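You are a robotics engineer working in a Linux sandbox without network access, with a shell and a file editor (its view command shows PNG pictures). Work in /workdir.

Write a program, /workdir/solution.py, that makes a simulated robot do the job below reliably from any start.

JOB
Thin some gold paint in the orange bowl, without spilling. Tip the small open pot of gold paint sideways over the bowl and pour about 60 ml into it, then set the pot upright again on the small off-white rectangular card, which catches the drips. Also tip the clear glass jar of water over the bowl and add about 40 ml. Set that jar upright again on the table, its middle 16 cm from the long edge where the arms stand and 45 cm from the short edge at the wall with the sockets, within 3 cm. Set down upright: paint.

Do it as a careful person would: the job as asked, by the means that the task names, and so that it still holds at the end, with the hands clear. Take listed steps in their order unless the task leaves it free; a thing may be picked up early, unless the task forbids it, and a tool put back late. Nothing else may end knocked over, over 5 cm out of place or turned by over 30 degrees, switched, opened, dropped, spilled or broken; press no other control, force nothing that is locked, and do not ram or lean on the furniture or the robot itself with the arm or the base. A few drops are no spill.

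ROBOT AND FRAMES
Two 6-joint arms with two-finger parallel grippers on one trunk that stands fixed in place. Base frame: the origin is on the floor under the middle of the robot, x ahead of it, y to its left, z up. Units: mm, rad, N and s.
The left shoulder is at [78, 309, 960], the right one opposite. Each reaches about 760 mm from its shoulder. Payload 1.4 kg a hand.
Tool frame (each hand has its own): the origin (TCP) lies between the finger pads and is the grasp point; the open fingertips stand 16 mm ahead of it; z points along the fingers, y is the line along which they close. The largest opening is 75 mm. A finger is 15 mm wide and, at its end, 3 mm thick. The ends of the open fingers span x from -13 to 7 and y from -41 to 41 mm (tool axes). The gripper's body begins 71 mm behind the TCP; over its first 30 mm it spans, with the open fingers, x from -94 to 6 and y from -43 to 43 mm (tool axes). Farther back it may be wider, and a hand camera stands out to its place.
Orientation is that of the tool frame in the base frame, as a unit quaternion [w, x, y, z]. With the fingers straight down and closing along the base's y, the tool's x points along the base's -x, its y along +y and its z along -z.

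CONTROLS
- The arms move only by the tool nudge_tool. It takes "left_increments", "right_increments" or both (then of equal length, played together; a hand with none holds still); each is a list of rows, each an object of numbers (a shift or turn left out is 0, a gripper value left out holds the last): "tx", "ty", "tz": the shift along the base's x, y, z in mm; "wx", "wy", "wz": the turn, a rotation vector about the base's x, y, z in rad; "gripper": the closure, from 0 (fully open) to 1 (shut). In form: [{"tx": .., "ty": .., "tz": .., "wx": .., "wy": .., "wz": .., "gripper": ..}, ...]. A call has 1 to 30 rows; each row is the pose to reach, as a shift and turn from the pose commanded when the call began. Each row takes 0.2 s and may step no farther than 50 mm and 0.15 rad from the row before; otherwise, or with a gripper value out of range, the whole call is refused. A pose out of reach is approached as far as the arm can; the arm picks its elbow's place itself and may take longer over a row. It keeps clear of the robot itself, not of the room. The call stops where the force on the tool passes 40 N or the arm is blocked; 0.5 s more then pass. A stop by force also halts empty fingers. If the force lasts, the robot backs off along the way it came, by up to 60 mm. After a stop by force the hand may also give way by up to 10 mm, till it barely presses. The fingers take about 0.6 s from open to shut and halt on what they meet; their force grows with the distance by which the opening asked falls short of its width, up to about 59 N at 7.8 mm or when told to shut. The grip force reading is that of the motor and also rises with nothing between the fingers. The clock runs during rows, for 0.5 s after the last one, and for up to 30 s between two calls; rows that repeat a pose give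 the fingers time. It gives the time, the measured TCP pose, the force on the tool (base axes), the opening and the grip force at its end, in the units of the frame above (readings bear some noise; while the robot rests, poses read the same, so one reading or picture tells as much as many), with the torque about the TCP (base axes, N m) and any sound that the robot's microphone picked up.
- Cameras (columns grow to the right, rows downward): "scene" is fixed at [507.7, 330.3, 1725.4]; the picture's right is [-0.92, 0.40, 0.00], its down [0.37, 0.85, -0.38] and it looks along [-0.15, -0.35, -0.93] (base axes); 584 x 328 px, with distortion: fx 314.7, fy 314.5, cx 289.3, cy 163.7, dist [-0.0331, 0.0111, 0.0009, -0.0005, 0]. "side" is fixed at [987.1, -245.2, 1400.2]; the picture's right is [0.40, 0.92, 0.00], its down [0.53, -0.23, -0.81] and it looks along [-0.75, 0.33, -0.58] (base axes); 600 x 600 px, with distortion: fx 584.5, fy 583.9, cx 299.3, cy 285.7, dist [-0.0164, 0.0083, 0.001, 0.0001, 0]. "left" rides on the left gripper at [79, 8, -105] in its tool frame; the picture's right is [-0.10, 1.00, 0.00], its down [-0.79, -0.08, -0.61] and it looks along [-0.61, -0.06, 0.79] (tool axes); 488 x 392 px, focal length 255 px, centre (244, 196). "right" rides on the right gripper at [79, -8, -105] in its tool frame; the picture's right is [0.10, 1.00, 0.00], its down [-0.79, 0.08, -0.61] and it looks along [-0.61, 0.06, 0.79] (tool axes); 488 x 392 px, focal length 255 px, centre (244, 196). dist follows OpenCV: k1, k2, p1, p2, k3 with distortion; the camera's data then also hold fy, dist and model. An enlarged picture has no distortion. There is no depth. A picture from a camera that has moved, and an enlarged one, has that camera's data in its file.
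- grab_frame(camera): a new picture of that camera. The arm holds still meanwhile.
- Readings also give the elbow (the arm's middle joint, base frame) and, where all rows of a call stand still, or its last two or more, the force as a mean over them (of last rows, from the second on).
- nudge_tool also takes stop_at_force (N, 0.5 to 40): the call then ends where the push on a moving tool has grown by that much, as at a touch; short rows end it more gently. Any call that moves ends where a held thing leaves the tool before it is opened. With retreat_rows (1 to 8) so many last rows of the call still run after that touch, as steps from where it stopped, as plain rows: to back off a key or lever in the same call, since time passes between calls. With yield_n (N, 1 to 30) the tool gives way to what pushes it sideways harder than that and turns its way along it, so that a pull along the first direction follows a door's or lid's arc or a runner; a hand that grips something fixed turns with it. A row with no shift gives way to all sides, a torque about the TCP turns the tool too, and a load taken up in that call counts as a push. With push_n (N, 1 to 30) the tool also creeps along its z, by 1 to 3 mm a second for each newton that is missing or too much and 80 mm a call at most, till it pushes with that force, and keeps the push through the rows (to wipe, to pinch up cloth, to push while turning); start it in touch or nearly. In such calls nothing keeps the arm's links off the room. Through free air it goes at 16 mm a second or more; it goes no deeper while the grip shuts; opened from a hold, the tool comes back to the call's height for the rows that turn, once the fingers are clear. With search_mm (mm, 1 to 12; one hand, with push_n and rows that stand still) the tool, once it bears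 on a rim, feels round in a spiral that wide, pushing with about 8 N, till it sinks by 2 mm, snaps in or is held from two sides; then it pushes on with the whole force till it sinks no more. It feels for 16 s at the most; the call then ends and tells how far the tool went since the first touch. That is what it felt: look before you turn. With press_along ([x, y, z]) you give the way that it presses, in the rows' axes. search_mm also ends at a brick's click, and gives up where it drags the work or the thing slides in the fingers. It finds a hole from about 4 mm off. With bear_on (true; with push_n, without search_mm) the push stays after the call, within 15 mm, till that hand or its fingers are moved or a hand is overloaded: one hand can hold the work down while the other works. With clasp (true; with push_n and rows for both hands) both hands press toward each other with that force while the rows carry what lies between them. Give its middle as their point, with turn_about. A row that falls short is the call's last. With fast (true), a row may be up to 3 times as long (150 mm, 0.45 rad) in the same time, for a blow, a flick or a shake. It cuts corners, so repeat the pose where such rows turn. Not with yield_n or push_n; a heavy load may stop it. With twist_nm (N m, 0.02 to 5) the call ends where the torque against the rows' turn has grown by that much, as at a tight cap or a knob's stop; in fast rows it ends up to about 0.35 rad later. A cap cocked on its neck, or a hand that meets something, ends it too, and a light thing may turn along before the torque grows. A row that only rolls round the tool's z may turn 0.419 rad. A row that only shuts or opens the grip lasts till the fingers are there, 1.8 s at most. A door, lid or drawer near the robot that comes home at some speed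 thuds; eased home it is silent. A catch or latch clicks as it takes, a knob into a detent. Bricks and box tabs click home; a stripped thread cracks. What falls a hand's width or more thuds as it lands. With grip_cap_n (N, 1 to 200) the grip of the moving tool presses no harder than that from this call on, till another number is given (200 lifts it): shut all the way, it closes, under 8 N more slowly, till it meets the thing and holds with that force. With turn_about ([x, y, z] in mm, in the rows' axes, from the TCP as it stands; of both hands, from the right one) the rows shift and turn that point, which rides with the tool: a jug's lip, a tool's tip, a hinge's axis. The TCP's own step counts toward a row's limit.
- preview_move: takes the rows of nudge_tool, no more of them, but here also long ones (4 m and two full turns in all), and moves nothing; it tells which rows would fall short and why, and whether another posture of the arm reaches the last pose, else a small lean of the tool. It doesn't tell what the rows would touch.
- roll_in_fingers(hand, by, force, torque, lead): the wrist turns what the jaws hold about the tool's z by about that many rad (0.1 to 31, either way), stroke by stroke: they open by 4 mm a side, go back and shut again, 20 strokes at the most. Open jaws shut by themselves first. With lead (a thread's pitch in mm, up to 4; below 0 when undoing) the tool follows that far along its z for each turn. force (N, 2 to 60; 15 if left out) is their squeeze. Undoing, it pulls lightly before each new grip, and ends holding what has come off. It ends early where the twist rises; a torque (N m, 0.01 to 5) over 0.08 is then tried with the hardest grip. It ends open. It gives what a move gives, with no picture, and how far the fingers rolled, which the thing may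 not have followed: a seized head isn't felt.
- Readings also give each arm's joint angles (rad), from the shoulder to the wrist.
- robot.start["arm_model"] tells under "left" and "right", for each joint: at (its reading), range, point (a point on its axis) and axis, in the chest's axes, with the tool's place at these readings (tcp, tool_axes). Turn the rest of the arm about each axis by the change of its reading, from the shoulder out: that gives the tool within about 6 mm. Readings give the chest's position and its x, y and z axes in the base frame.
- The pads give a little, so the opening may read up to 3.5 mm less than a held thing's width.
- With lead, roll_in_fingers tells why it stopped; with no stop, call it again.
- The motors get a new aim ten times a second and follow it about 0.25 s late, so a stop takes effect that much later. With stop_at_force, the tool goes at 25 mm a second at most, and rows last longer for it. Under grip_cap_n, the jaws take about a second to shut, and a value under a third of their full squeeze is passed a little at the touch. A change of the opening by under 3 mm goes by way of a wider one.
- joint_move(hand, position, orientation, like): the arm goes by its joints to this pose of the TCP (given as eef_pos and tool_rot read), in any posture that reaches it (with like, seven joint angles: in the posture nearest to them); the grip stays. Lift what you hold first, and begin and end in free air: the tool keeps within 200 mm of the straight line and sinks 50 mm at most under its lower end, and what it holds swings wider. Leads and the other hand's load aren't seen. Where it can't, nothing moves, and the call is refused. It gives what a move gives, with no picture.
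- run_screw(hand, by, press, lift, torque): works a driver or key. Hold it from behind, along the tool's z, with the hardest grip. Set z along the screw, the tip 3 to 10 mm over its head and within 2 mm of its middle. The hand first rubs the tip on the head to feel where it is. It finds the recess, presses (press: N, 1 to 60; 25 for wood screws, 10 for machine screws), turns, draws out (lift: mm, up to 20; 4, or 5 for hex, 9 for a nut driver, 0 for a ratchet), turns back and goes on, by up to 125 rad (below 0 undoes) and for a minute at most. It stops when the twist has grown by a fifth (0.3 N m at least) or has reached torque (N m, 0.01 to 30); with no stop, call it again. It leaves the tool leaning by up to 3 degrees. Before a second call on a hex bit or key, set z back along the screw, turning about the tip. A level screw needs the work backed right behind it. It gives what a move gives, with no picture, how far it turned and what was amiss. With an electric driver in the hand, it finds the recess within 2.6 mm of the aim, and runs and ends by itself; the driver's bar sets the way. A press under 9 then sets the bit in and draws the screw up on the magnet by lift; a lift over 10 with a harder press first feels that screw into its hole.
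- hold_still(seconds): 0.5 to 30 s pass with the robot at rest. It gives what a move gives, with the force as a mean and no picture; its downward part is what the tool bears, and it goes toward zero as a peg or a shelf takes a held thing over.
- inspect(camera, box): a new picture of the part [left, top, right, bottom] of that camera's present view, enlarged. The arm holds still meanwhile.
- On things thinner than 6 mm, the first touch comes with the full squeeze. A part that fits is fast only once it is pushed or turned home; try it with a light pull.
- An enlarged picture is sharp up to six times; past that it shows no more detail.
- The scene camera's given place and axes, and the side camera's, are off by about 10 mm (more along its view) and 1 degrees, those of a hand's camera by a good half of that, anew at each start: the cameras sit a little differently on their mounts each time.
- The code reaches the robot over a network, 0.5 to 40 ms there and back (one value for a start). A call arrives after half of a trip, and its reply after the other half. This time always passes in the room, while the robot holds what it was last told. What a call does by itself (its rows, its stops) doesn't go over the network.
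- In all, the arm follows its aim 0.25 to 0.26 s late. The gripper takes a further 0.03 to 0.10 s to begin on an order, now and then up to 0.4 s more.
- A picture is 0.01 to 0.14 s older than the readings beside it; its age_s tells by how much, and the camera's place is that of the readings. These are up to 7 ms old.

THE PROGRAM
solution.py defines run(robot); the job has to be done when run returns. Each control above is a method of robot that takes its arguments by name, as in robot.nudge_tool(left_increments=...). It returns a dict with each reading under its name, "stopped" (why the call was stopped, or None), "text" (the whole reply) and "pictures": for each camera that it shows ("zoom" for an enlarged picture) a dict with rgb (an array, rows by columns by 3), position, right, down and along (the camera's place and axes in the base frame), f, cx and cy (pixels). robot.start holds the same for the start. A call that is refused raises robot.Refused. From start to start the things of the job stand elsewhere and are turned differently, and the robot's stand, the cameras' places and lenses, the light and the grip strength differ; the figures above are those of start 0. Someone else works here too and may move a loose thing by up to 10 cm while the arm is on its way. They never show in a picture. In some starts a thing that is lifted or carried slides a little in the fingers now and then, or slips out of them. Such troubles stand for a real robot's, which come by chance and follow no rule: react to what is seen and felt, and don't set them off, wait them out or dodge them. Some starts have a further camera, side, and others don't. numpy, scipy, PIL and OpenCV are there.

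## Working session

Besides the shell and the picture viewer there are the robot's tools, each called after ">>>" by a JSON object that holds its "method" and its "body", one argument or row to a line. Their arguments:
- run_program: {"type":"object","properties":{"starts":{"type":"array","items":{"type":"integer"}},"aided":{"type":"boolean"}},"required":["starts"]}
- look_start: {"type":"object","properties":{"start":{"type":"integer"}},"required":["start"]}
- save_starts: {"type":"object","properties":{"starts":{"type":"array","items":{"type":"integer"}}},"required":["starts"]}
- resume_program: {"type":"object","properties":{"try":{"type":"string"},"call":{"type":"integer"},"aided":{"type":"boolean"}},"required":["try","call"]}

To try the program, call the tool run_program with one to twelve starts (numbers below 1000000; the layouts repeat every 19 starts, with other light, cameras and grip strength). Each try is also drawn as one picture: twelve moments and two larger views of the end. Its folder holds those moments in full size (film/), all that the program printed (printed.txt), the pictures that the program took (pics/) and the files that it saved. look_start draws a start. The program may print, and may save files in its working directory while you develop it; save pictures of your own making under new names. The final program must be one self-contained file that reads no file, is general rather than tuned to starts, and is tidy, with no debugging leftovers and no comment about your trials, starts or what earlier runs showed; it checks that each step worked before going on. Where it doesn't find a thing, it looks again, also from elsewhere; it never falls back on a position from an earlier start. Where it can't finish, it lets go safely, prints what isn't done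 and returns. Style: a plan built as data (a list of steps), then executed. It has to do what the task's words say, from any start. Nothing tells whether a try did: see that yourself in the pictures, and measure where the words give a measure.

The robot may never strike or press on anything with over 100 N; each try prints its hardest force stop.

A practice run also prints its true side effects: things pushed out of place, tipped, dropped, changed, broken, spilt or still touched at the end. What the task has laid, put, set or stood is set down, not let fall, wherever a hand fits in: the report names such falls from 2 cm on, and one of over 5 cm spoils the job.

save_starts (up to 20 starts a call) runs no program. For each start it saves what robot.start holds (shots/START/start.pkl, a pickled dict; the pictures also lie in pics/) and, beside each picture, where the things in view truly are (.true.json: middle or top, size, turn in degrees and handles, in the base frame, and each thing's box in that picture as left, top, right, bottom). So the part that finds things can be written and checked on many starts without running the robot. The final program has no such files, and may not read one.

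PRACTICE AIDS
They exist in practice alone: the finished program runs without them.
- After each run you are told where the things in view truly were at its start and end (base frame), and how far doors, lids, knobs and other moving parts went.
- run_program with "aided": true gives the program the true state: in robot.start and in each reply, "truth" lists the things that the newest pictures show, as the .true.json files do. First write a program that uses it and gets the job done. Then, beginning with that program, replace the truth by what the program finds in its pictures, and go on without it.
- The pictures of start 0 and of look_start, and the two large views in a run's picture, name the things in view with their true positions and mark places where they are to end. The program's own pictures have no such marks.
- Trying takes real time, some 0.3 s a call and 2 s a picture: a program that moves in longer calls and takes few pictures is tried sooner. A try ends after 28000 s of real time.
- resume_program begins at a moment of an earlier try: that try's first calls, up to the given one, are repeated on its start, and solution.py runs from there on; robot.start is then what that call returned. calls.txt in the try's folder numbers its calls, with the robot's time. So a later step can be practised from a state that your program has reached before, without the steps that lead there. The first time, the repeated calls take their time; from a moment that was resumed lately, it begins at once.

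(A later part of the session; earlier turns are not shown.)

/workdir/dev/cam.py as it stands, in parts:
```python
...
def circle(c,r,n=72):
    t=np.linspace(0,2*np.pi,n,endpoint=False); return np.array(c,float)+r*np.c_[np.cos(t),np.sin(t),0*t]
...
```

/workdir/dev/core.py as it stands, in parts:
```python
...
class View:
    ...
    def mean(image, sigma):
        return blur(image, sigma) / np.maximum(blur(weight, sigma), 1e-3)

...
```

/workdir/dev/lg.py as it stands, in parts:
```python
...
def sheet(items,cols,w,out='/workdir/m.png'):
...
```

View /workdir/m.png

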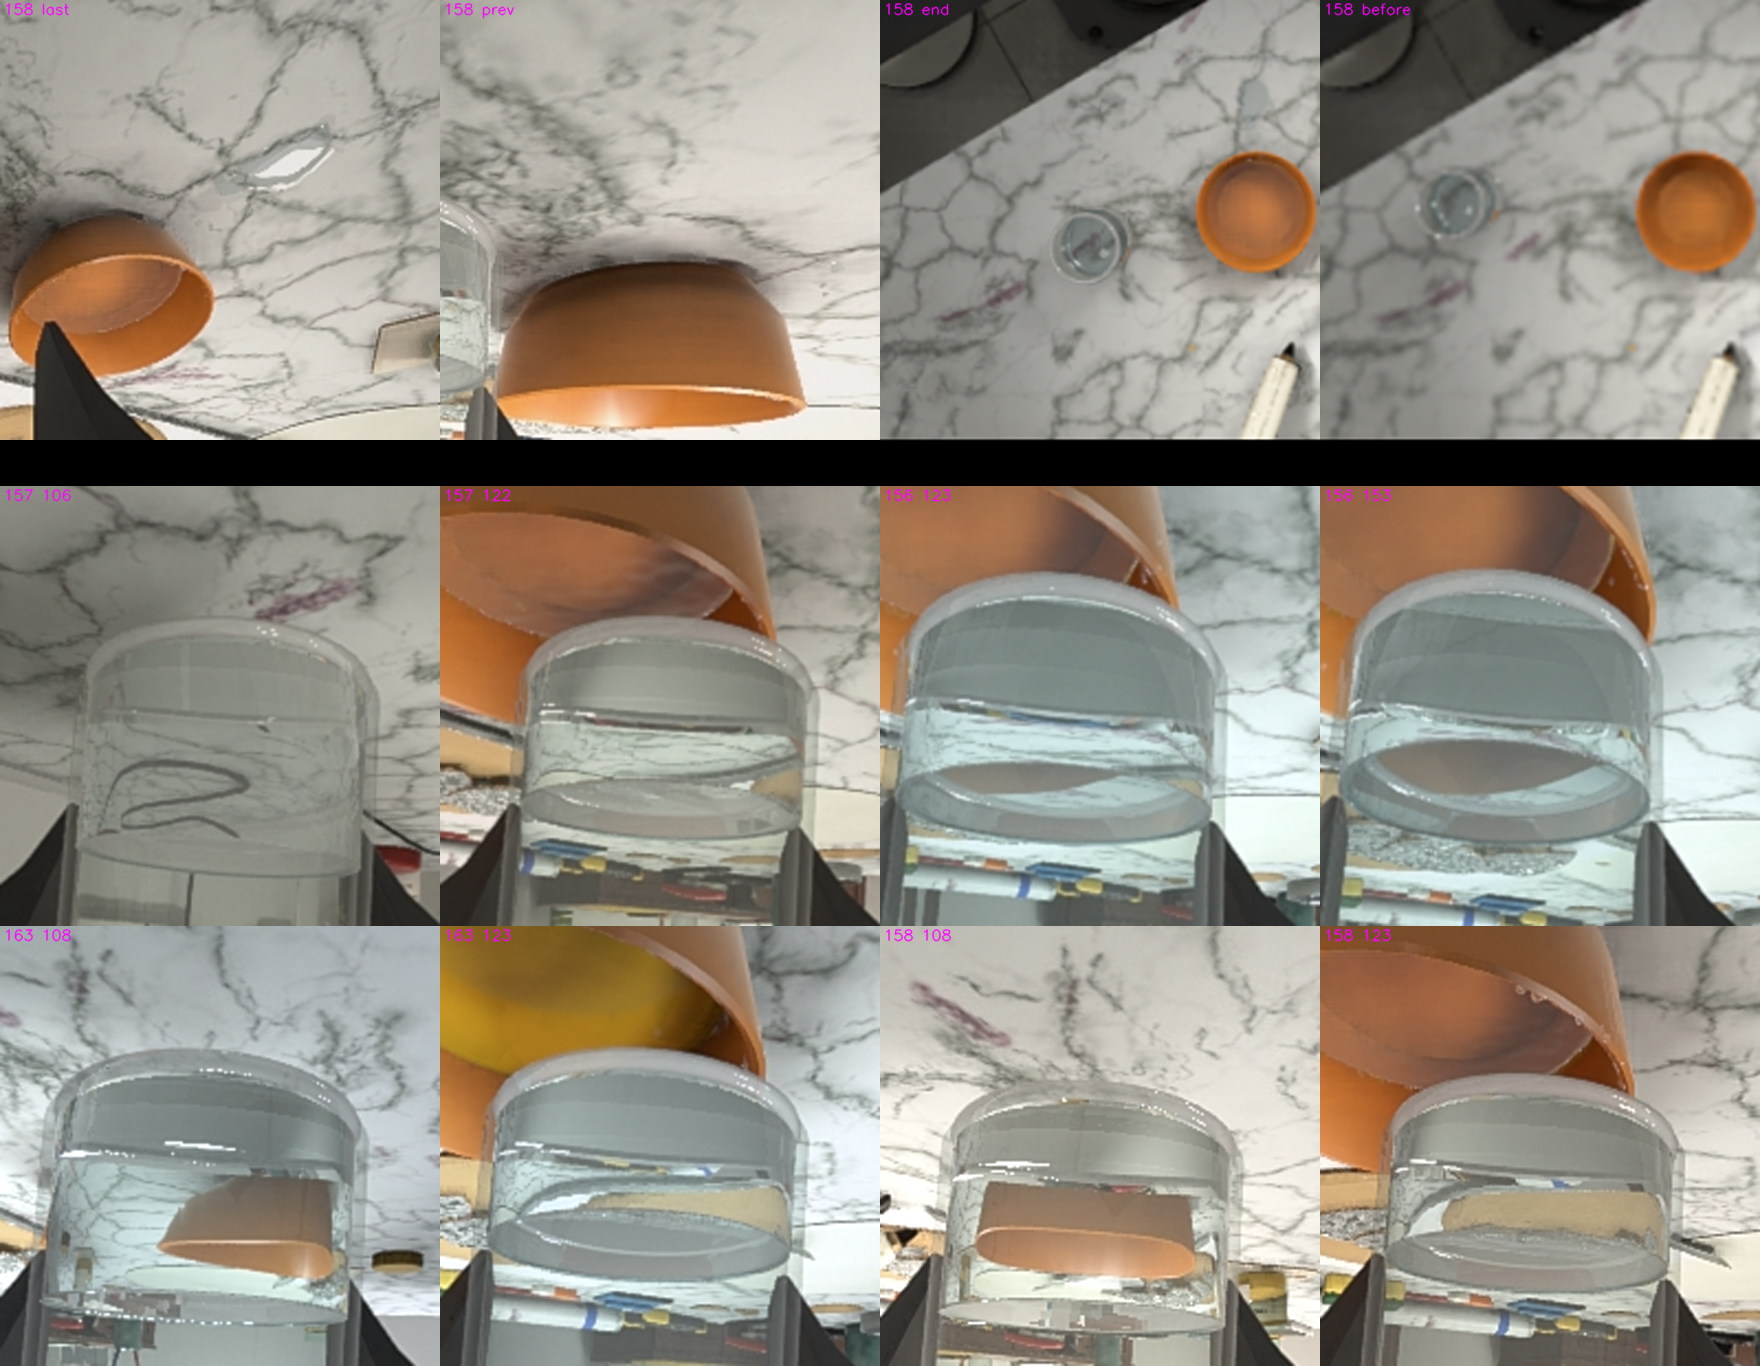

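```bash
cd /workdir/dev; cat > t_pud.py <<'EOF'
import sys,glob,cv2,numpy as np,re
from lg import sheet
rd=lambda f:cv2.imread(f)[...,::-1].astype(np.float32)
items=[]
for d in sorted(sum([glob.glob(f'../runs/{a}_*') for a in sys.argv[1:]],[])):
    F=sorted(glob.glob(d+'/film/*')); e=rd(F[-1])
    sh=np.log(cv2.GaussianBlur(e,(0,0),1)+10); m=((sh[...,0]-sh[...,2]>0.75)&(sh[...,0]-sh[...,1]>0.33)).astype(np.float32)
    k=np.zeros((61,61),np.float32); cv2.circle(k,(30,30),23,1,5); sc=cv2.filter2D(m,-1,k); cy,cx=np.unravel_index(sc.argmax(),sc.shape)
    w=np.s_[max(cy-75,0):cy+75,max(cx-75,0):cx+75]
    b=min((rd(f) for f in F[:-2]),key=lambda x:np.abs(x[w]-e[w]).mean())
    g=lambda x:cv2.GaussianBlur(np.log(x+10),(0,0),1.0)
    df=(g(e)-g(b))[w]; df-=np.median(df,(0,1))
    im=np.clip(128+900*df,0,255).astype(np.uint8)
    items.append((d[10:11]+'/'+d.split('start')[-1],im))
sheet(items,10,170)
EOF
python3 t_pud.py 019 020 021 022 023 017
```

```text
(no output)
```

View /workdir/m.png

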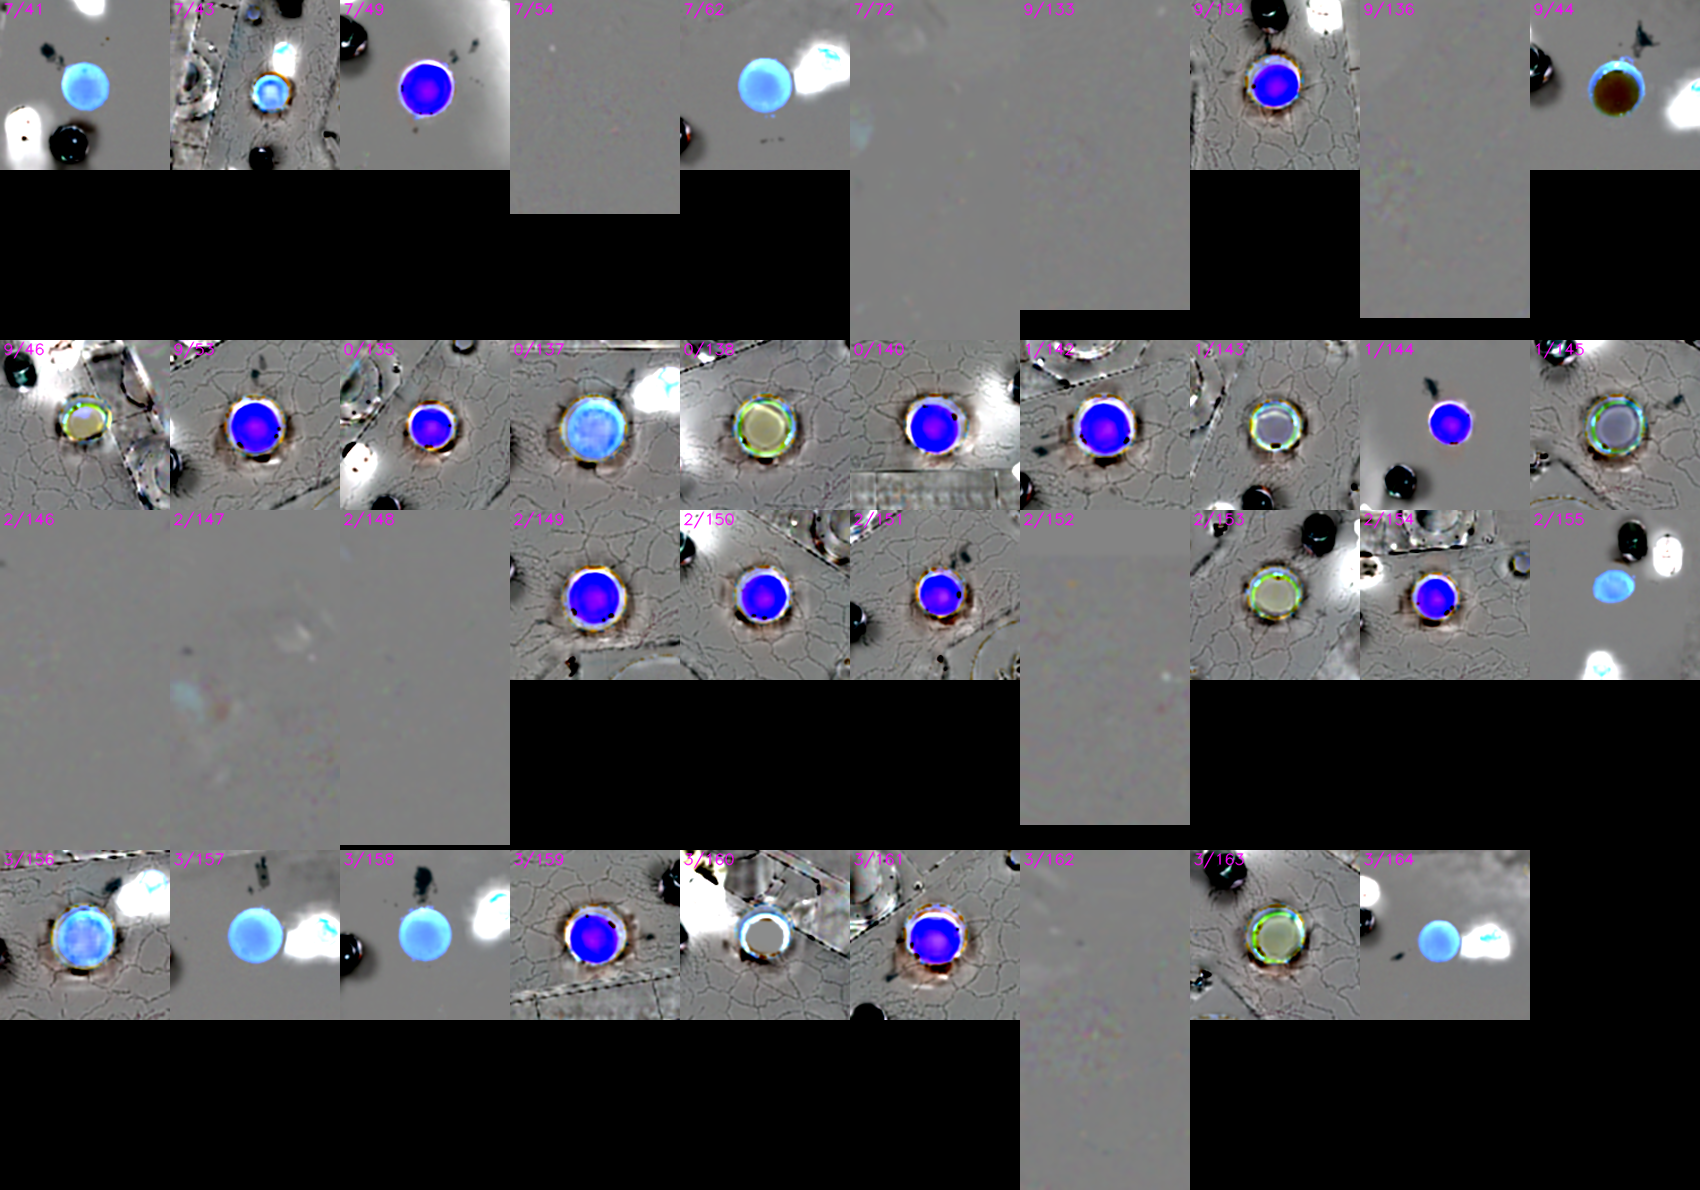

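```bash
cd /workdir; md5sum solution.py dev_bak2/final_v1.py; wc -l solution.py; ls; ls dev; cat dev/p5_job.py
```

```text
466eed599953fda2a509ca5f62dbd7ab  solution.py
466eed599953fda2a509ca5f62dbd7ab  dev_bak2/final_v1.py
1419 solution.py
dev
dev_bak1
dev_bak2
m.png
m1.png
m_obj.png
m_p.png
m_scene0.png
m_scene1.png
m_scene2.png
m_scene3.png
m_w.png
pics
runs
shots
solution.py
start0
bot.py
cam.py
cases.py
core.py
d_log.py
e1.py
e2.py
e3.py
e4.py
e5.py
e6.py
e7.py
e8.py
ed.py
kin.py
lg.py
log.txt
mk.sh
mk_held.py
mk_tops.py
mont.py
p1_geometry.py
p2_find.py
p3_arm.py
p4_room.py
p5_job.py
probe_rows.pkl
reg.py
slides.py
t_18.py
t_a.py
t_app.py
t_app2.py
t_aside.py
t_bench.py
t_bowls.py
t_close.py
t_col.py
t_e2.py
t_edge.py
t_end.py
t_fg.py
t_fit.py
t_glimpse.py
t_hand.py
t_hoop.py
t_hoop10.py
t_hoop11.py
t_hoop2.py
t_hoop3.py
t_hoop4.py
t_hoop5.py
t_hoop6.py
t_hoop7.py
t_hoop8.py
t_hoop9.py
t_hough.py
t_jl.py
t_late.py
t_lens.py
t_lev.py
t_level.py
t_met.py
t_met2.py
t_met3.py
t_mix.py
t_model.py
t_pc.py
t_pl.py
t_pl2.py
t_plan.py
t_probe.py
t_probe2.py
t_pud.py
t_pv.py
t_reg.py
t_rim.py
t_scene.py
t_sl.py
t_slide.py
t_slide0.py
t_slide1.py
t_slide2.py
t_slide3.py
t_stance.py
t_there.py
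t_there2.py
t_tips.py
t_un.py
t_v.py
t_vol.py
t_vol2.py
t_vol3.py
t_wall.py
t_wall2.py
t_wl.py
t_wl2.py
t_z.py
t_z2.py
tops.pkl
walls.py
walls0.pkl
walls1.pkl
wl.pkl
x_collect.py
x_content.py
x_dry.py
x_exp1.py
x_moved.py
x_moved2.py
x_probe.py
x_rim.py
x_under.py
x_watch.py
x_which.py


# ---------------------------------------------------------------- the job

class Pouring(NamedTuple):
    """How a vessel is poured."""
    side: str
    vessel: Thing
    amount: float       # ml
    weights: tuple      # N, before and after the pour
    lip: float          # the mouth's radius
    lead: float         # how far the lip is held past the bowl's middle
    tilt: float         # the tilt that lets the amount out
    ml_per_tilt: float
    rate: float         # rad/s of tipping
    hold: float         # s at the full tilt
    gauge: Callable     # reads a level, in ml, that rises by what is poured


JAR_SPOT = {"front": 160.0, "wall": 450.0}
LOOK_TILT, BRINK_TILT = 45 * DEG, 52 * DEG
TOP_UP_LEAD = 27.0
HIGHEST_HOLD = GRASP.p[2] + 13


class Job:
    """The steps of the job. Each checks its work and raises Trouble if it has not worked."""

    def __init__(self, robot):
        self.robot = robot
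        self.calibration = Calibration()
        self.arms = {side: Arm(robot, side, self.calibration) for side in ("left", "right")}
        self.room = Room()
        self.table = None
        self.lean = np.zeros(6)
        self.doubted = {}           # by thing: the place at which a low view last missed it
        self.taken_from = {}        # by vessel: where it first stood
        self.level_before = {}      # by vessel: its gauge's reading before the pour
        self.reached = {}           # by vessel: the farthest tilt so far

    # moving and looking

    def travel(self, arm, goal):
        arm.follow(self.room.route(arm, goal))

    def park(self, arm):
        azimuth = {"left": 50, "right": -35}[arm.side] * DEG
        if arm.load is None:
            goal = Pose(at_height(arm.foot + 265 * heading(azimuth), 270), hand_axes(azimuth, 15 * DEG))
        else:
            goal = arm.holding(standing(arm.foot + 380 * heading(azimuth / 3), azimuth / 3, 150))
        if np.linalg.norm(goal.p - arm.pose.p) > 30:
            self.travel(arm, goal)

    def scene(self):
        """A sharp top view from the scene camera, with the arms out of the way."""
        for arm in self.arms.values():
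            self.park(arm)
        whole = View(self.robot.grab_frame(camera="scene")["pictures"]["scene"])
        corners = [np.array([i, j]) * 0.324 * whole.size for i in range(3) for j in range(3)]
        boxes = [np.r_[corner, corner + 0.352 * whole.size].astype(int).tolist() for corner in corners]
        top = top_view(whole, [View(self.robot.inspect(camera="scene", box=box)["pictures"]["zoom"]) for box in boxes])
        return top.placed(top.pose.moved(self.lean))

    def look_down(self, arm, place):
        self.travel(arm, self.room.overlook(arm, place))
        return arm.look(self.table)

    def note(self, view, things):
        """Enter those of the things that the view shows anywhere on the table."""
        for thing in things:
            found = search(view, thing, self.room.spots())
            if found is not None:
                self.room.places[thing] = found

    def hunt(self, thing):
        """Look for a thing that is not where it was: from above, then along the table with the free hands."""
        held = [arm.load.thing for arm in self.arms.values() if arm.load is not None]
        top = self.scene()
        self.room.places.pop(thing, None)
        self.note(top, [other for other in THINGS if other not in held])
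        front = self.room.front
        along = np.cross(UP, front.inward)
        for arm in self.arms.values():
            for aside in (-200, 0, 200):
                if thing not in self.room.places and arm.load is None:
                    reach = (arm.foot - front.point) @ along + aside
                    self.note(self.look_down(arm, front.point + 130 * front.inward + reach * along), [thing])
            self.park(arm)
        if thing not in self.room.places:
            raise Trouble(f"the {thing.name} is nowhere to be seen")

    def spot(self, view, thing):
        """The thing's pose in the view, at its known place or within a push from there, or None."""
        before = self.room.places[thing]
        near = fit(view, thing.parts, before, on_table(thing), 21)
        if near.score > thing.proof and apart(near.pose.p, before.p) < 14:
            return near.pose
        return search(view, thing, self.room.spots(before.p, 140))

    def glimpse(self, view, thing):
        """The thing's pose in a low view, or None if it seems to have been moved. Each place is doubted only once."""
        before = self.room.places[thing]
        near = fit(view, thing.parts, before, on_table(thing), 21)
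        if near.score > 0.85 * thing.proof and apart(near.pose.p, before.p) < 14:
            return near.pose
        if thing in self.doubted and apart(self.doubted[thing].p, before.p) < 6:
            return before
        self.doubted[thing] = before
        return None

    def locate(self, arm, thing):
        """Hold the empty hand over the thing and fix its place. Gives the view."""
        for _ in range(4):
            if thing not in self.room.places:
                self.hunt(thing)
            place = self.room.places[thing].p
            view = self.look_down(arm, place)
            found = self.spot(view, thing)
            if found is None:
                self.hunt(thing)
                continue
            self.room.places[thing] = found
            if apart(found.p, place) < 45:
                return view
        raise Trouble(f"the {thing.name} does not stay where it is seen")

    def check_hold(self, arm):
        """Make sure of the held vessel and of how it sits. Gives the view past it."""
        view = arm.look(self.table)
        if arm.grips(arm.load.thing):
            arm.look_at_load()
        if not self.holds_well(arm):
            raise Trouble(f"the {arm.load.thing.name} has slipped in the fingers")
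        return arm.past_load(view)

    @staticmethod
    def holds_well(arm):
        return arm.grips(arm.load.thing) and arm.load.pose.inverse().p[2] < HIGHEST_HOLD

    # handling

    def tip(self, arm, pouring, stance, start, end, rate, weight=None, rise=0.0):
        """Take the held vessel from one tilt to another, with its lip over the bowl."""
        count = max(2, int(np.ceil(abs(end - start) / rate / arm.ROW_TIME)))
        rows = zip(start + (end - start) * eased(count), np.linspace(0, rise, count + 1)[1:])
        arm.follow([self.room.tipped(arm, pouring, stance, tilt).shifted(lift * UP) for tilt, lift in rows], weight)

    def check_bowl(self, view):
        """Bring the bowl's place up to date. It must not have been moved."""
        found = self.spot(view, BOWL) or self.glimpse(view, BOWL)
        before = self.room.places.pop(BOWL)
        if found is not None:
            self.room.places[BOWL] = found
        if found is None or apart(found.p, before.p) > 14:
            raise Trouble("the bowl seems to have been moved")

    def gauge_bowl(self, arm):
        """The millilitres in the bowl, seen past the held vessel."""
        self.travel(arm, self.room.beside_bowl(arm))
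        view = self.check_hold(arm)
        return bowl_content(view, fit(view, BOWL.parts, self.room.places[BOWL], on_table(BOWL), 6).pose)

    def gauge_jar(self, arm):
        """The millilitres in the held jar, counted below zero, so that they rise with a pour as the bowl's do."""
        view = self.check_hold(arm)
        return -jar_content(view, arm.held)

    def aim_at_bowl(self, arm, pouring):
        """Hold the vessel over the bowl, tipped as far as it stays dry. Gives the stance."""
        stance = self.room.stance(arm, pouring)
        self.travel(arm, self.room.tipped(arm, pouring, stance, 0))
        arm.make_up_lag(0.5)
        self.tip(arm, pouring, stance, 0, LOOK_TILT, 18 * DEG)
        self.check_bowl(self.check_hold(arm))
        return stance

    def let_flow(self, arm, pouring):
        """Tip in one go, so that the stream leaves the lip cleanly, and back. Gives the hand's farthest pose."""
        stance = self.aim_at_bowl(arm, pouring)
        arm.make_up_lag(0.7)
        self.tip(arm, pouring, stance, LOOK_TILT, BRINK_TILT, 8 * DEG)
        asked = pouring.tilt + np.clip(BRINK_TILT - arm.held.tilt, -3 * DEG, 3 * DEG)
        self.tip(arm, pouring, stance, BRINK_TILT, asked, pouring.rate, pouring.weights[1])
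        arm.wait(pouring.hold)
        farthest, self.reached[pouring.vessel] = arm.pose, arm.held.tilt
        self.tip(arm, pouring, stance, asked, LOOK_TILT, 23 * DEG, rise=25)
        arm.wait(2)
        self.hold_upright(arm)
        arm.wait(3)
        return farthest

    def hold_upright(self, arm):
        arm.go(arm.holding(standing(arm.held.apply(GRASP.p), bearing(arm.held.R[:, 0]), CARRY_HEIGHT)), speed=60)

    def lower(self, arm, place, azimuth, floor):
        """Stand the held vessel on the place and take the hand away."""
        for height, lag_share in ((12, 0.3), (0, 0.6)):
            arm.make_up_lag(lag_share)
            arm.go(arm.holding(standing(place, azimuth, floor + height)), speed=25)
        self.release(arm)

    def release(self, arm):
        arm.bear(0.0)
        if arm.load is not None:
            self.room.places[arm.load.thing] = standing(arm.held.p, 0)
        arm.load = None
        arm.grip(0.0)
        arm.trim *= 0
        arm.go(backed(arm.pose, 75), speed=40)

    def jar_spot(self):
        """The place for the jar, measured from the table's two edges."""
        edges = (self.room.front, JAR_SPOT["front"]), (self.room.wall, JAR_SPOT["wall"])
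        return at_height(sum((edge.point @ edge.inward + distance * self.calibration.scale) * edge.inward
                             for edge, distance in edges), 0)

    # steps

    def survey(self):
        """Map the table, and find its long edge and the things on it."""
        top = self.scene()
        lean = TableMap(top).lean([arm.first_view for arm in self.arms.values()])
        self.lean = self.lean + lean
        top = top.placed(top.pose.moved(lean))
        self.table = TableMap(top)
        turns = np.arange(-12, 12.1, 0.5) * DEG
        self.room.front = table_edge(top, at_height((380, -100), 0), heading(0), 190, 900, turns)
        if self.room.front is None:
            raise Trouble("the table's long edge is not to be seen")
        self.note(top, THINGS)

    def find_wall(self):
        """Find the table's short edge with the right hand's camera; two views must agree."""
        arm, front = self.arms["right"], self.room.front
        inward = np.cross(UP, front.inward)
        arm.look(self.table)
        seen = []
        for azimuth, back in ((-65, 90), (-50, 110), (-75, 50), (-40, 70)):
            beside = front.point + ((arm.foot - front.point) @ inward - back) * inward
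            self.travel(arm, Pose(at_height(beside + 80 * front.inward, 235), hand_axes(azimuth * DEG, 25 * DEG)))
            edge = table_edge(arm.look(self.table), beside + 110 * front.inward - 300 * inward, inward, 220, 190, [0])
            if edge is not None:
                for other in seen:
                    if abs((edge.point - other.point) @ inward) < 18:
                        self.room.wall = Edge((edge.point + other.point) / 2, inward)
                        return self.park(arm)
                seen.append(edge)
        raise Trouble("the table's short edge is not to be seen")

    def find_bowl(self, side):
        self.locate(self.arms[side], BOWL)

    def pick_up(self, pouring):
        """Take the vessel from the side, watching it on the way, unless it is held already."""
        arm, vessel = self.arms[pouring.side], pouring.vessel
        if arm.load is not None:
            return
        self.locate(arm, vessel)
        place = self.room.places[vessel].p
        azimuth = self.room.grasp_azimuth(arm, vessel, place, GRASP)
        across = np.cross(UP, heading(azimuth))
        self.travel(arm, backed(standing(place, azimuth, 15) @ GRASP, 75))
        for distance, lag_share in ((50, 0.0), (28, 0.7), (0, 0.7)):
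            found = self.glimpse(arm.look(self.table), vessel)
            if found is None:
                raise Trouble(f"the {vessel.name} seems to have been moved")
            place = place + 0.7 * np.clip((found.p - place) @ across, -4, 4) * across
            arm.make_up_lag(lag_share)
            arm.go(backed(standing(place, azimuth) @ GRASP, distance), speed=35)
        arm.grip(1.0)
        if not arm.grips(vessel):
            raise Trouble(f"the fingers have not closed on the {vessel.name}")
        local = arm.pose.inverse() @ standing(place, azimuth)
        arm.load = Load(vessel, local.shifted([0, -local.apply(GRASP.p)[1], 0]))
        self.taken_from.setdefault(vessel, self.room.places.pop(vessel).p)
        self.check_hold(arm)
        arm.trim *= 0
        arm.bear(pouring.weights[vessel in self.reached])
        arm.go(arm.holding(standing(place, azimuth, CARRY_HEIGHT)), speed=60)
        self.check_hold(arm)

    def next_pour(self, pouring, poured):
        """The pour that is still due, or None. A top-up goes by the mean of what the level and the tilt so far tell."""
        if pouring.vessel not in self.reached:
            return pouring
        reached = self.reached[pouring.vessel]
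        by_level = min(pouring.amount - poured, pouring.amount / 2)
        by_tilt = (pouring.tilt - reached) * pouring.ml_per_tilt
        missing = (by_level + by_tilt) / 2
        if missing > pouring.amount / 8:
            return pouring._replace(tilt=reached + missing / pouring.ml_per_tilt, lead=TOP_UP_LEAD)
        return None

    def pour(self, pouring):
        """Pour, read the level, and top up while too much is missing."""
        self.pick_up(pouring)
        arm, vessel = self.arms[pouring.side], pouring.vessel
        if BOWL not in self.room.places:
            self.hunt(BOWL)
        level = pouring.gauge(self, arm)
        poured = level - self.level_before.setdefault(vessel, level)
        for _ in range(3):
            due = self.next_pour(pouring, poured)
            if due is None:
                break
            farthest = self.let_flow(arm, due)
            poured = pouring.gauge(self, arm) - self.level_before[vessel]
            self.reached[vessel] = (farthest @ arm.load.pose).tilt
        print(f"The level shows about {poured:.0f} ml poured from the {vessel.name}.")
        if poured < pouring.amount / 2:
            raise Trouble("too little has reached the bowl")

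    def set_down(self, pouring, support):
        """Stand the vessel on the support, or without one on the jar's spot, and look where it has come to stand."""
        self.pick_up(pouring)
        arm, vessel = self.arms[pouring.side], pouring.vessel
        floor = 0 if support is None else support.height
        for _ in range(4):
            if support is not None and support not in self.room.places:
                self.hunt(support)
            place = self.jar_spot() if support is None else self.room.places[support].p
            azimuth = self.room.grasp_azimuth(arm, vessel, place, arm.load.pose.inverse())
            arm.trim *= 0
            if support is None:
                break
            self.travel(arm, arm.holding(standing(place - 65 * heading(azimuth), azimuth, CARRY_HEIGHT)))
            if self.glimpse(self.check_hold(arm), support) is not None:
                break
            self.hunt(support)
        else:
            raise Trouble(f"the {support.name} does not stay where it is seen")
        self.travel(arm, arm.holding(standing(place, azimuth, floor + 30)))
        self.check_hold(arm)
        self.lower(arm, place, azimuth, floor)
        view = self.locate(arm, vessel)
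        if support is not None:
            self.room.places[support] = self.spot(view, support) or self.room.places[support]
            place = self.room.places[support].p
        if apart(self.room.places[vessel].p, place) > 14:
            raise Trouble(f"the {vessel.name} does not stand on its place")

    def rest(self, side):
        self.park(self.arms[side])

    # when a step has not worked

    def put_back(self, arm):
        place = self.taken_from[arm.load.thing]
        azimuth = self.room.grasp_azimuth(arm, arm.load.thing, place, arm.load.pose.inverse())
        self.travel(arm, arm.holding(standing(place, azimuth, 30)))
        self.lower(arm, place, azimuth, 0)

    def recover(self):
        """Hold a vessel upright, or put it back if the hold is poor; open a low, empty hand and draw it back."""
        for arm in self.arms.values():
            arm.wait(0.5)
            arm.trim *= 0
            if arm.load is not None and arm.read("finger_gap") > 25:
                self.hold_upright(arm)
                if not self.holds_well(arm):
                    self.put_back(arm)
            elif arm.load is not None or arm.pose.p[2] < TABLE_Z + 90:
                self.release(arm)

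    def let_go(self):
        """Stand held vessels back where they were taken from, and take the hands away."""
        for arm in self.arms.values():
            if arm.load is not None:
                self.put_back(arm)
            self.park(arm)


PAINT = Pouring("left", POT, amount=60, weights=(3.2, 2.5), lip=21, lead=12, tilt=81.2 * DEG, ml_per_tilt=2.6 / DEG,
                rate=8 * DEG, hold=5, gauge=Job.gauge_bowl)
WATER = Pouring("right", JAR, amount=40, weights=(3.0, 2.6), lip=32, lead=18, tilt=69.1 * DEG, ml_per_tilt=4.5 / DEG,
                rate=16 * DEG, hold=2, gauge=Job.gauge_jar)
PLAN = [
    ("look over the table", Job.survey),
    ("find the table's short edge", Job.find_wall),
    ("find the bowl for the paint", Job.find_bowl, "left"),
    ("pick up the paint pot", Job.pick_up, PAINT),
    ("pour 60 ml of paint into the bowl", Job.pour, PAINT),
    ("set the paint pot on the card", Job.set_down, PAINT, CARD),
    ("take the left hand away", Job.rest, "left"),
    ("find the bowl for the water", Job.find_bowl, "right"),
    ("pick up the water jar", Job.pick_up, WATER),
    ("pour 40 ml of water into the bowl", Job.pour, WATER),
    ("set the water jar on its spot", Job.set_down, WATER, None),
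    ("take the right hand away", Job.rest, "right"),
]
ATTEMPTS = 6


def attempt(job, name, step, *arguments):
    """Run a step and tell whether it has worked. A computation that fails on its data counts as a failed step."""
    try:
        step(job, *arguments)
        return True
    except (Trouble, job.robot.Refused, ArithmeticError, LookupError, ValueError, cv2.error) as trouble:
        print(f"Trouble in the step '{name}': {trouble}.")
        return False


def run(robot):
    job = Job(robot)
    for index, step in enumerate(PLAN):
        for _ in range(ATTEMPTS):
            if attempt(job, *step):
                break
            attempt(job, "recover", Job.recover)
        else:
            attempt(job, "let go", Job.let_go)
            print("Not done: " + "; ".join(name for name, *_ in PLAN[index:]) + ".")
            return
    print("Done.")
```

```bash
cd /workdir/dev; cat p4_room.py; cat t_pud.py
```

```text
# ---------------------------------------------------------------- choosing poses

GRASP = Pose(44 * UP, hand_axes(0, 48 * DEG))
CARRY_HEIGHT = 80.0


def standing(place, azimuth, height=0.0):
    """The pose of an upright vessel, turned to the azimuth from which the hand takes it."""
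    return Pose(at_height(place, height), rotation(azimuth * UP))


def backed(pose, distance):
    """The tool's pose drawn back along its fingers."""
    return pose.shifted(-distance * pose.R[:, 2])


class Room:
    """What is known of the table and the things on it, and how much room they leave a hand."""

    # Balls that cover the hand, each a centre in the tool's frame and a radius; the last one is the camera.
    HAND = np.array([[0, 39, 14, 8], [-8, 42, -15, 14], [-15, 47, -40, 20], [-15, 55, -65, 22], [-60, 50, -66, 18]])
    HAND = np.vstack([HAND, HAND * [1, -1, 1, 1],
                      [[-44, 0, -85, 45], [-44, 0, -130, 42], [-44, 0, -185, 48], [84, 0, -112, 27]]])
    CAMERA = HAND[-1, :3]
    # The beam that carries the arms: x and z of its upper front edge, and the room that the camera needs there.
    BEAM_EDGE, BEAM_ROOM, SHOULDER_ROOM = np.array([135.0, 860.0]), 52.0, 95.0

    def __init__(self):
        self.places = {}
        self.front = None
        self.wall = None

    def spots(self, near=None, reach=0.0):
        """Places where a thing may stand, all or those within reach of a place."""
        spots = plane_grid(TableMap.CORNER, np.array(TableMap.SHAPE) // 4, step=4).reshape(-1, 3)
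        depth = (spots - self.front.point) @ self.front.inward
        spots = spots[(depth > 5) & (depth < 400)]
        return spots if near is None else spots[np.linalg.norm(spots - at_height(near, 0), axis=1) < reach]

    @staticmethod
    def balls(arm, pose):
        """Centres and radii of balls that cover the hand and what it holds."""
        held = np.zeros((0, 3)) if arm.load is None else arm.load.pose.apply(arm.load.thing.hull())
        return pose.apply(np.vstack([Room.HAND[:, :3], held])), np.r_[Room.HAND[:, 3], np.zeros(len(held))]

    def clearance(self, arm, pose, joints, spared):
        """The least room that the arm has at this pose: to things, the wall, the robot's body and its joints' ends."""
        camera = arm.chain.forward(joints).apply(self.CAMERA)
        gaps = [2 + 200 * max(arm.chain.margin(joints), 0),
                np.linalg.norm(np.maximum(camera[[0, 2]] - self.BEAM_EDGE, 0)) - self.BEAM_ROOM,
                np.linalg.norm((camera - arm.foot)[:2]) - self.SHOULDER_ROOM]
        centres, radii = self.balls(arm, pose)
        if self.wall is not None:
            gaps.append(((centres - self.wall.point) @ self.wall.inward - radii).min())
        for thing, place in self.places.items():
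            if thing not in spared:
                aside = np.linalg.norm((centres - place.p)[:, :2], axis=1) - thing.radius
                above = centres[:, 2] - TABLE_Z - thing.height
                gaps.append((np.hypot(aside.clip(0), above.clip(0)) - radii).min())
        return min(gaps)

    def choose(self, arm, options, spared=()):
        """Of the options, each a choice, its poses and its price, the choice that is roomiest for its price."""
        best, least = None, np.inf
        for choice, poses, price in sorted(options, key=lambda option: option[2]):
            path = arm.solve(poses) if price < least else None
            if path is not None:
                room = min(self.clearance(arm, pose, joints, (CARD, *spared)) for pose, joints in zip(poses, path))
                if room > 1 and np.exp(-room / 15) + price < least:
                    best, least = choice, np.exp(-room / 15) + price
        if best is None:
            raise Trouble(f"the {arm.side} arm has no room")
        return best

    def route(self, arm, goal):
        """Rows to the goal: straight there, or up, across and down."""
        start = arm.pose
        options = []
        for price, extra in ((0, None), (0.03, 0), (0.06, 35), (0.09, 75)):
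            corners = [start, goal]
            if extra is not None:
                top = max(start.p[2], goal.p[2]) + extra
                corners[1:1] = [end.shifted((top - end.p[2]) * UP) for end in corners if top > end.p[2] + 1]
            rows = [row for a, b in zip(corners, corners[1:]) for row in arm.between(a, b)]
            options.append((rows, [row for row in rows if np.linalg.norm(row.p - start.p) > 15] or rows[-1:], price))
        return self.choose(arm, options)

    def overlook(self, arm, place):
        """A pose from which the empty hand's camera looks down on the place, clear of the fingers."""
        options = []
        for pitch in (0, 9, 18, 28, 38):
            for turn in (0, -25, 25):
                axes = hand_axes(bearing(place - arm.foot) + turn * DEG, pitch * DEG)
                pose = Pose(at_height(place, 40) - axes @ (arm.lens.p + 285 * np.array([-0.34, 0, 0.94])), axes)
                options.append((pose, [pose], abs(pitch - 16) / 150 + abs(turn) / 250))
        return self.choose(arm, options)

    def grasp_azimuth(self, arm, vessel, place, grasp):
        """The side from which the hand best takes the vessel at a place, or leaves it there."""
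        options = []
        for turn in range(-80, 81, 8):
            azimuth = bearing(place - arm.foot) + turn * DEG
            pose = standing(place, azimuth) @ grasp
            poses = [backed(pose, 75).shifted(50 * UP), backed(pose, 75), backed(pose, 35), pose,
                     pose.shifted(CARRY_HEIGHT * UP)]
            options.append((azimuth, poses, 0.25 * (turn * DEG) ** 2))
        beneath = [thing for thing, pose in self.places.items() if apart(pose.p, place) < thing.radius / 2]
        return self.choose(arm, options, (vessel, *beneath))

    def beside_bowl(self, arm):
        """A pose with the held vessel upright, from which the hand's camera sees the whole bowl."""
        bowl, options = self.places[BOWL].p, []
        for turn in range(-48, 49, 16):
            for side in (-1, 1):
                azimuth = bearing(bowl - arm.foot) + turn * DEG
                pose = arm.holding(standing(bowl + rotation(azimuth * UP) @ [-40, 95 * side, 0], azimuth, CARRY_HEIGHT))
                way = arm.pose.offset_to(pose)
                price = np.linalg.norm(way[:3]) / 1500 + np.linalg.norm(way[3:]) / 6 + apart(pose.p, arm.foot) / 600
                options.append((pose, [pose], price))
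        return self.choose(arm, options)

    def tipped(self, arm, pouring, stance, tilt):
        """The tool's pose with the held vessel's lip over the bowl, tipped by tilt."""
        azimuth, aside = stance
        toward = heading(azimuth + aside)
        axes = rotation(tilt * np.cross(UP, toward)) @ rotation(azimuth * UP)
        lip = axes @ (pouring.lip * heading(aside) + arm.load.thing.height * UP)
        pose = arm.holding(Pose(self.places[BOWL].p + pouring.lead * toward - lip, axes))
        centres, radii = self.balls(arm, pose)
        room = np.interp(tilt, np.array([0, 45, 62]) * DEG, [30, 22, 15])
        return pose.shifted((TABLE_Z + BOWL.height + room - (centres[:, 2] - radii).min()) * UP)

    def stance(self, arm, pouring):
        """The hand's azimuth for a pour, and how far aside from that the vessel tips.

        The farther aside, the easier the reach, but the nearer the stream comes to the lower finger.
        """
        options = []
        for turn in range(-60, 61, 12):
            for aside in (-45, 45, -54, 54, -63, 63, -72, 72):
                stance = bearing(self.places[BOWL].p - arm.foot) + turn * DEG, aside * DEG
                poses = [self.tipped(arm, pouring, stance, part * pouring.tilt) for part in (0, 0.4, 0.75, 1.08)]
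                options.append((stance, poses, 0.2 * (turn * DEG) ** 2 + (abs(aside) - 45) ** 2 / 700))
        return self.choose(arm, options, (BOWL,))
import sys,glob,cv2,numpy as np,re
from lg import sheet
rd=lambda f:cv2.imread(f)[...,::-1].astype(np.float32)
items=[]
for d in sorted(sum([glob.glob(f'../runs/{a}_*') for a in sys.argv[1:]],[])):
    F=sorted(glob.glob(d+'/film/*')); e=rd(F[-1])
    sh=np.log(cv2.GaussianBlur(e,(0,0),1)+10); m=((sh[...,0]-sh[...,2]>0.75)&(sh[...,0]-sh[...,1]>0.33)).astype(np.float32)
    k=np.zeros((61,61),np.float32); cv2.circle(k,(30,30),23,1,5); sc=cv2.filter2D(m,-1,k); cy,cx=np.unravel_index(sc.argmax(),sc.shape)
    w=np.s_[max(cy-75,0):cy+75,max(cx-75,0):cx+75]
    b=min((rd(f) for f in F[:-2]),key=lambda x:np.abs(x[w]-e[w]).mean())
    g=lambda x:cv2.GaussianBlur(np.log(x+10),(0,0),1.0)
    df=(g(e)-g(b))[w]; df-=np.median(df,(0,1))
    im=np.clip(128+900*df,0,255).astype(np.uint8)
    items.append((d[10:11]+'/'+d.split('start')[-1],im))
sheet(items,10,170)
```

```bash
cd /workdir; ls runs | tr '\n' ' '; ls runs/023_*158* ; grep -rIl -i "spil" runs --include=*.txt | head; cat dev/x_under.py; cat dev/x_content.py; cat dev/d_log.py; cat dev/mk.sh
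```

```text
002_start12 003_start0 005_start0 005_start13 005_start4 006_start0 007_start0 008_start20 008_start21 008_start22 008_start23 008_start24 008_start25 008_start26 008_start27 008_start28 008_start29 008_start30 008_start31 009_start0 009_start21 009_start26 009_start28 010_start0 010_start13 010_start2 010_start4 010_start7 010_start9 011_start38 011_start40 011_start45 011_start47 011_start50 011_start51 012_start57 012_start59 012_start64 012_start66 012_start69 012_start70 013_start76 013_start79 013_start83 013_start84 013_start88 013_start94 014_start100 014_start101 014_start103 014_start105 014_start106 014_start96 014_start98 014_start99 015_start114 015_start117 015_start122 015_start126 015_start130 015_start132 016_start114 016_start126 016_start47 016_start83 016_start96 017_start41 017_start43 017_start49 017_start54 017_start62 017_start72 018_start42 018_start44 018_start46 018_start48 018_start52 018_start53 019_start133 019_start134 019_start136 019_start44 019_start46 019_start53 020_start135 020_start137 020_start138 020_start140 021_start142 021_start143 021_start144 021_start145 022_start146 022_start147 022_start148 022_start149 022_start150 022_start151 022_start152 022_start153 022_start154 022_start155 023_start156 023_start157 023_start158 023_start159 023_start160 023_start161 023_start162 023_start163 023_start164 calls.txt
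film
film.png
pics
printed.txt
solution.py
_next=Job.next_pour
def next_pour(self,pouring,poured):
    r=_next(self,pouring,poured)
    if r is pouring:
        short=np.random.default_rng().choice([11,16,22]); say('PRINT forcing short by',short)
        return pouring._replace(tilt=pouring.tilt-short/pouring.ml_per_tilt)
    return r
Job.next_pour=next_pour
_content=bowl_content
def bowl_content(view,bowl):
    r=_content(view,bowl); say('  CONTENT %.1f'%r); return r
_jcontent=jar_content
def jar_content(view,held):
    r=_jcontent(view,held); say('  CONTENT jar %.1f'%r,'tilt %.1f'%(held.tilt/DEG)); return r


# ======== development logging (not part of the final program)
import pickle, time, traceback, sys
np.set_printoptions(precision=1,suppress=True,linewidth=200)
LOG=[]; MOVES=[]; OUT=open('log.txt','w'); T0=time.time(); CUR={}
def say(*a): print('%4d %5.1f'%(time.time()-T0,CUR.get('t',0)),*a,file=OUT,flush=True)
def keep(tag,view,a=None,**k):
    LOG.append(dict(tag=tag,t=CUR.get('t'),view=dict(vars(view),pose=tuple(view.pose),free=np.packbits(view.free)),tool=None if a is None else tuple(a.pose),
        side=None if a is None else a.side,load=None if a is None or a.load is None else (a.load.thing.name,tuple(a.load.pose)),gap=None if a is None else a.read('finger_gap'),
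        places={t.name:tuple(p) for t,p in CUR['job'].room.places.items()},truth=CUR.get('truth'),**k))
_print=print
def print(*a,**k):
    _print(*a,**k)
    if 'file' not in k: say('PRINT',*a)
class Spy:
    def __init__(s,r): s._r=r; s.start=r.start; s.Refused=r.Refused
    def __getattr__(s,n):
        f=getattr(s._r,n)
        def g(**k):
            r=f(**k); CUR['t']=r.get('time_s',CUR.get('t',0)); CUR['truth']=r.get('truth')
            if r.get('stopped'): say('STOPPED',n,r['stopped'],repr(r['text'][-400:]))
            if 'heard' in r['text'] or 'sound' in r['text']: say('SOUND',[l for l in r['text'].split('\n') if 'heard' in l or 'sound' in l])
            return r
        return g
def wrap(cls,name,after=None,before=None):
    f=getattr(cls,name)
    def g(self,*a,**k):
        if before: before(self,*a,**k)
        r=f(self,*a,**k)
        if after: after(self,r,*a,**k)
        return r
    setattr(cls,name,g)
def caller():
    return '>'.join(f.name for f in traceback.extract_stack() if hasattr(Job,f.name))
def after_look(a,v,table):
    keep(caller(),v,a,n=a.placed_views); tr=[(t['centre'],t['tilt']) for t in (CUR.get('truth') or []) if a.load is not None and t['name']=={POT:'poster paint jar',JAR:'rinsing jar'}[a.load.thing]]
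    ves='' if a.load is None else a.pose@a.load.pose
    say('look',len(LOG)-1,caller(),a.placed_views,a.knows_fingertips,'gap',a.read('finger_gap'),*([] if a.load is None else ['ves',ves.apply(a.load.thing.height/2*UP),round(np.arccos(min(1,ves.R[2,2]))/DEG,1),tr]))
def after_follow(a,r,path,weight=None):
    MOVES.append(dict(side=a.side,path=np.array(path),trim=a.trim.copy(),weight=a.weight,got=a.joints,sag=a.chain.sag(a.joints,1.0),force=a.read('force'),held=a.load is not None,who=caller()))
    e=a.chain.forward(a.target).offset_to(a.chain.forward(a.joints)); R=a.chain.forward(a.target).R
    say('  move',a.side[0],len(path),a.pose.p.round(),'err',e[:3],'lat %.1f'%(e[:3]@R[:,1]),e[3:]/DEG,'F',a.read('force'),a.read('finger_gap'))
wrap(Arm,'look',after_look); wrap(Arm,'follow_joints',after_follow)
wrap(Arm,'grip',lambda a,r,c:say('  grip',c,a.read('finger_gap'),a.read('grasp_force'),a.pose.p))
wrap(Job,'scene',lambda j,r:keep('top',r))
wrap(Job,'hunt',None,lambda j,t:say('HUNT',t.name))
wrap(Job,'note',lambda j,r,v,t:say('note',{t.name:p.p[:2] for t,p in j.room.places.items()}))
_fit=fit
def fit(view,parts,pose,freedoms,reach):
    r=_fit(view,parts,pose,freedoms,reach); who=caller()
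    if 'note' not in who: say('  fit',who.split('>')[-1],[t.name for t in THINGS if t.parts==parts],reach,r.pose.p-pose.p,round(float(r.score),2))
    return r
wrap(Job,'let_flow',lambda j,r,a,p:say('  POURED',p.vessel.name,'asked %.1f got %.1f'%(p.tilt/DEG,j.reached[p.vessel]/DEG)))
_slide=slide
def slide(view,hoop,held,pads):
    r=_slide(view,hoop,held,pads); d=held.inverse()@r; a=[a for a in CUR['job'].arms.values() if a.load][0]
    keep('rim',view,a,mount=tuple(a.mount)); say('  SLIDE drop %.1f turn %.1f'%(-(d.apply(pads)-pads)[2],-rotation_vector(d.R)[1]/DEG),'tilt %.1f'%((a.pose@r).tilt/DEG),'z %.1f'%(a.pose@r).apply(a.load.thing.height/2*UP)[2]); return r
wrap(Job,'recover',None,lambda j:say('RECOVER'))
wrap(Room,'grasp_azimuth',lambda r,az,a,v,p,g:say('  azimuth',round(az/DEG),'radial',round(bearing(p-a.foot)/DEG)))
wrap(Room,'stance',lambda r,s,a,*k:say('  stance',np.array(s)/DEG,'radial',round(bearing(r.places[BOWL].p-a.foot)/DEG)))
_init=Job.__init__
def init(self,robot): CUR['job']=self; _init(self,robot)
Job.__init__=init
_run=run
def run(robot):
    try: _run(Spy(robot))
    except BaseException: say(traceback.format_exc()); print(traceback.format_exc()[-300:])
    finally:
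        j=CUR['job']; say('END',None if j.room.wall is None else j.jar_spot(),'scale %.3f'%j.calibration.scale,j.lean/DEG,{t.name:p.p[:2] for t,p in j.room.places.items()})
        pickle.dump(LOG,open('log.pkl','wb')); pickle.dump(MOVES,open('moves.pkl','wb'))
#!/bin/bash
cd /workdir/dev; cat p1_geometry.py p2_find.py p3_arm.py p4_room.py p5_job.py > core.py; cat core.py "$@" > ../solution.py; python3 -c "import core" 
```

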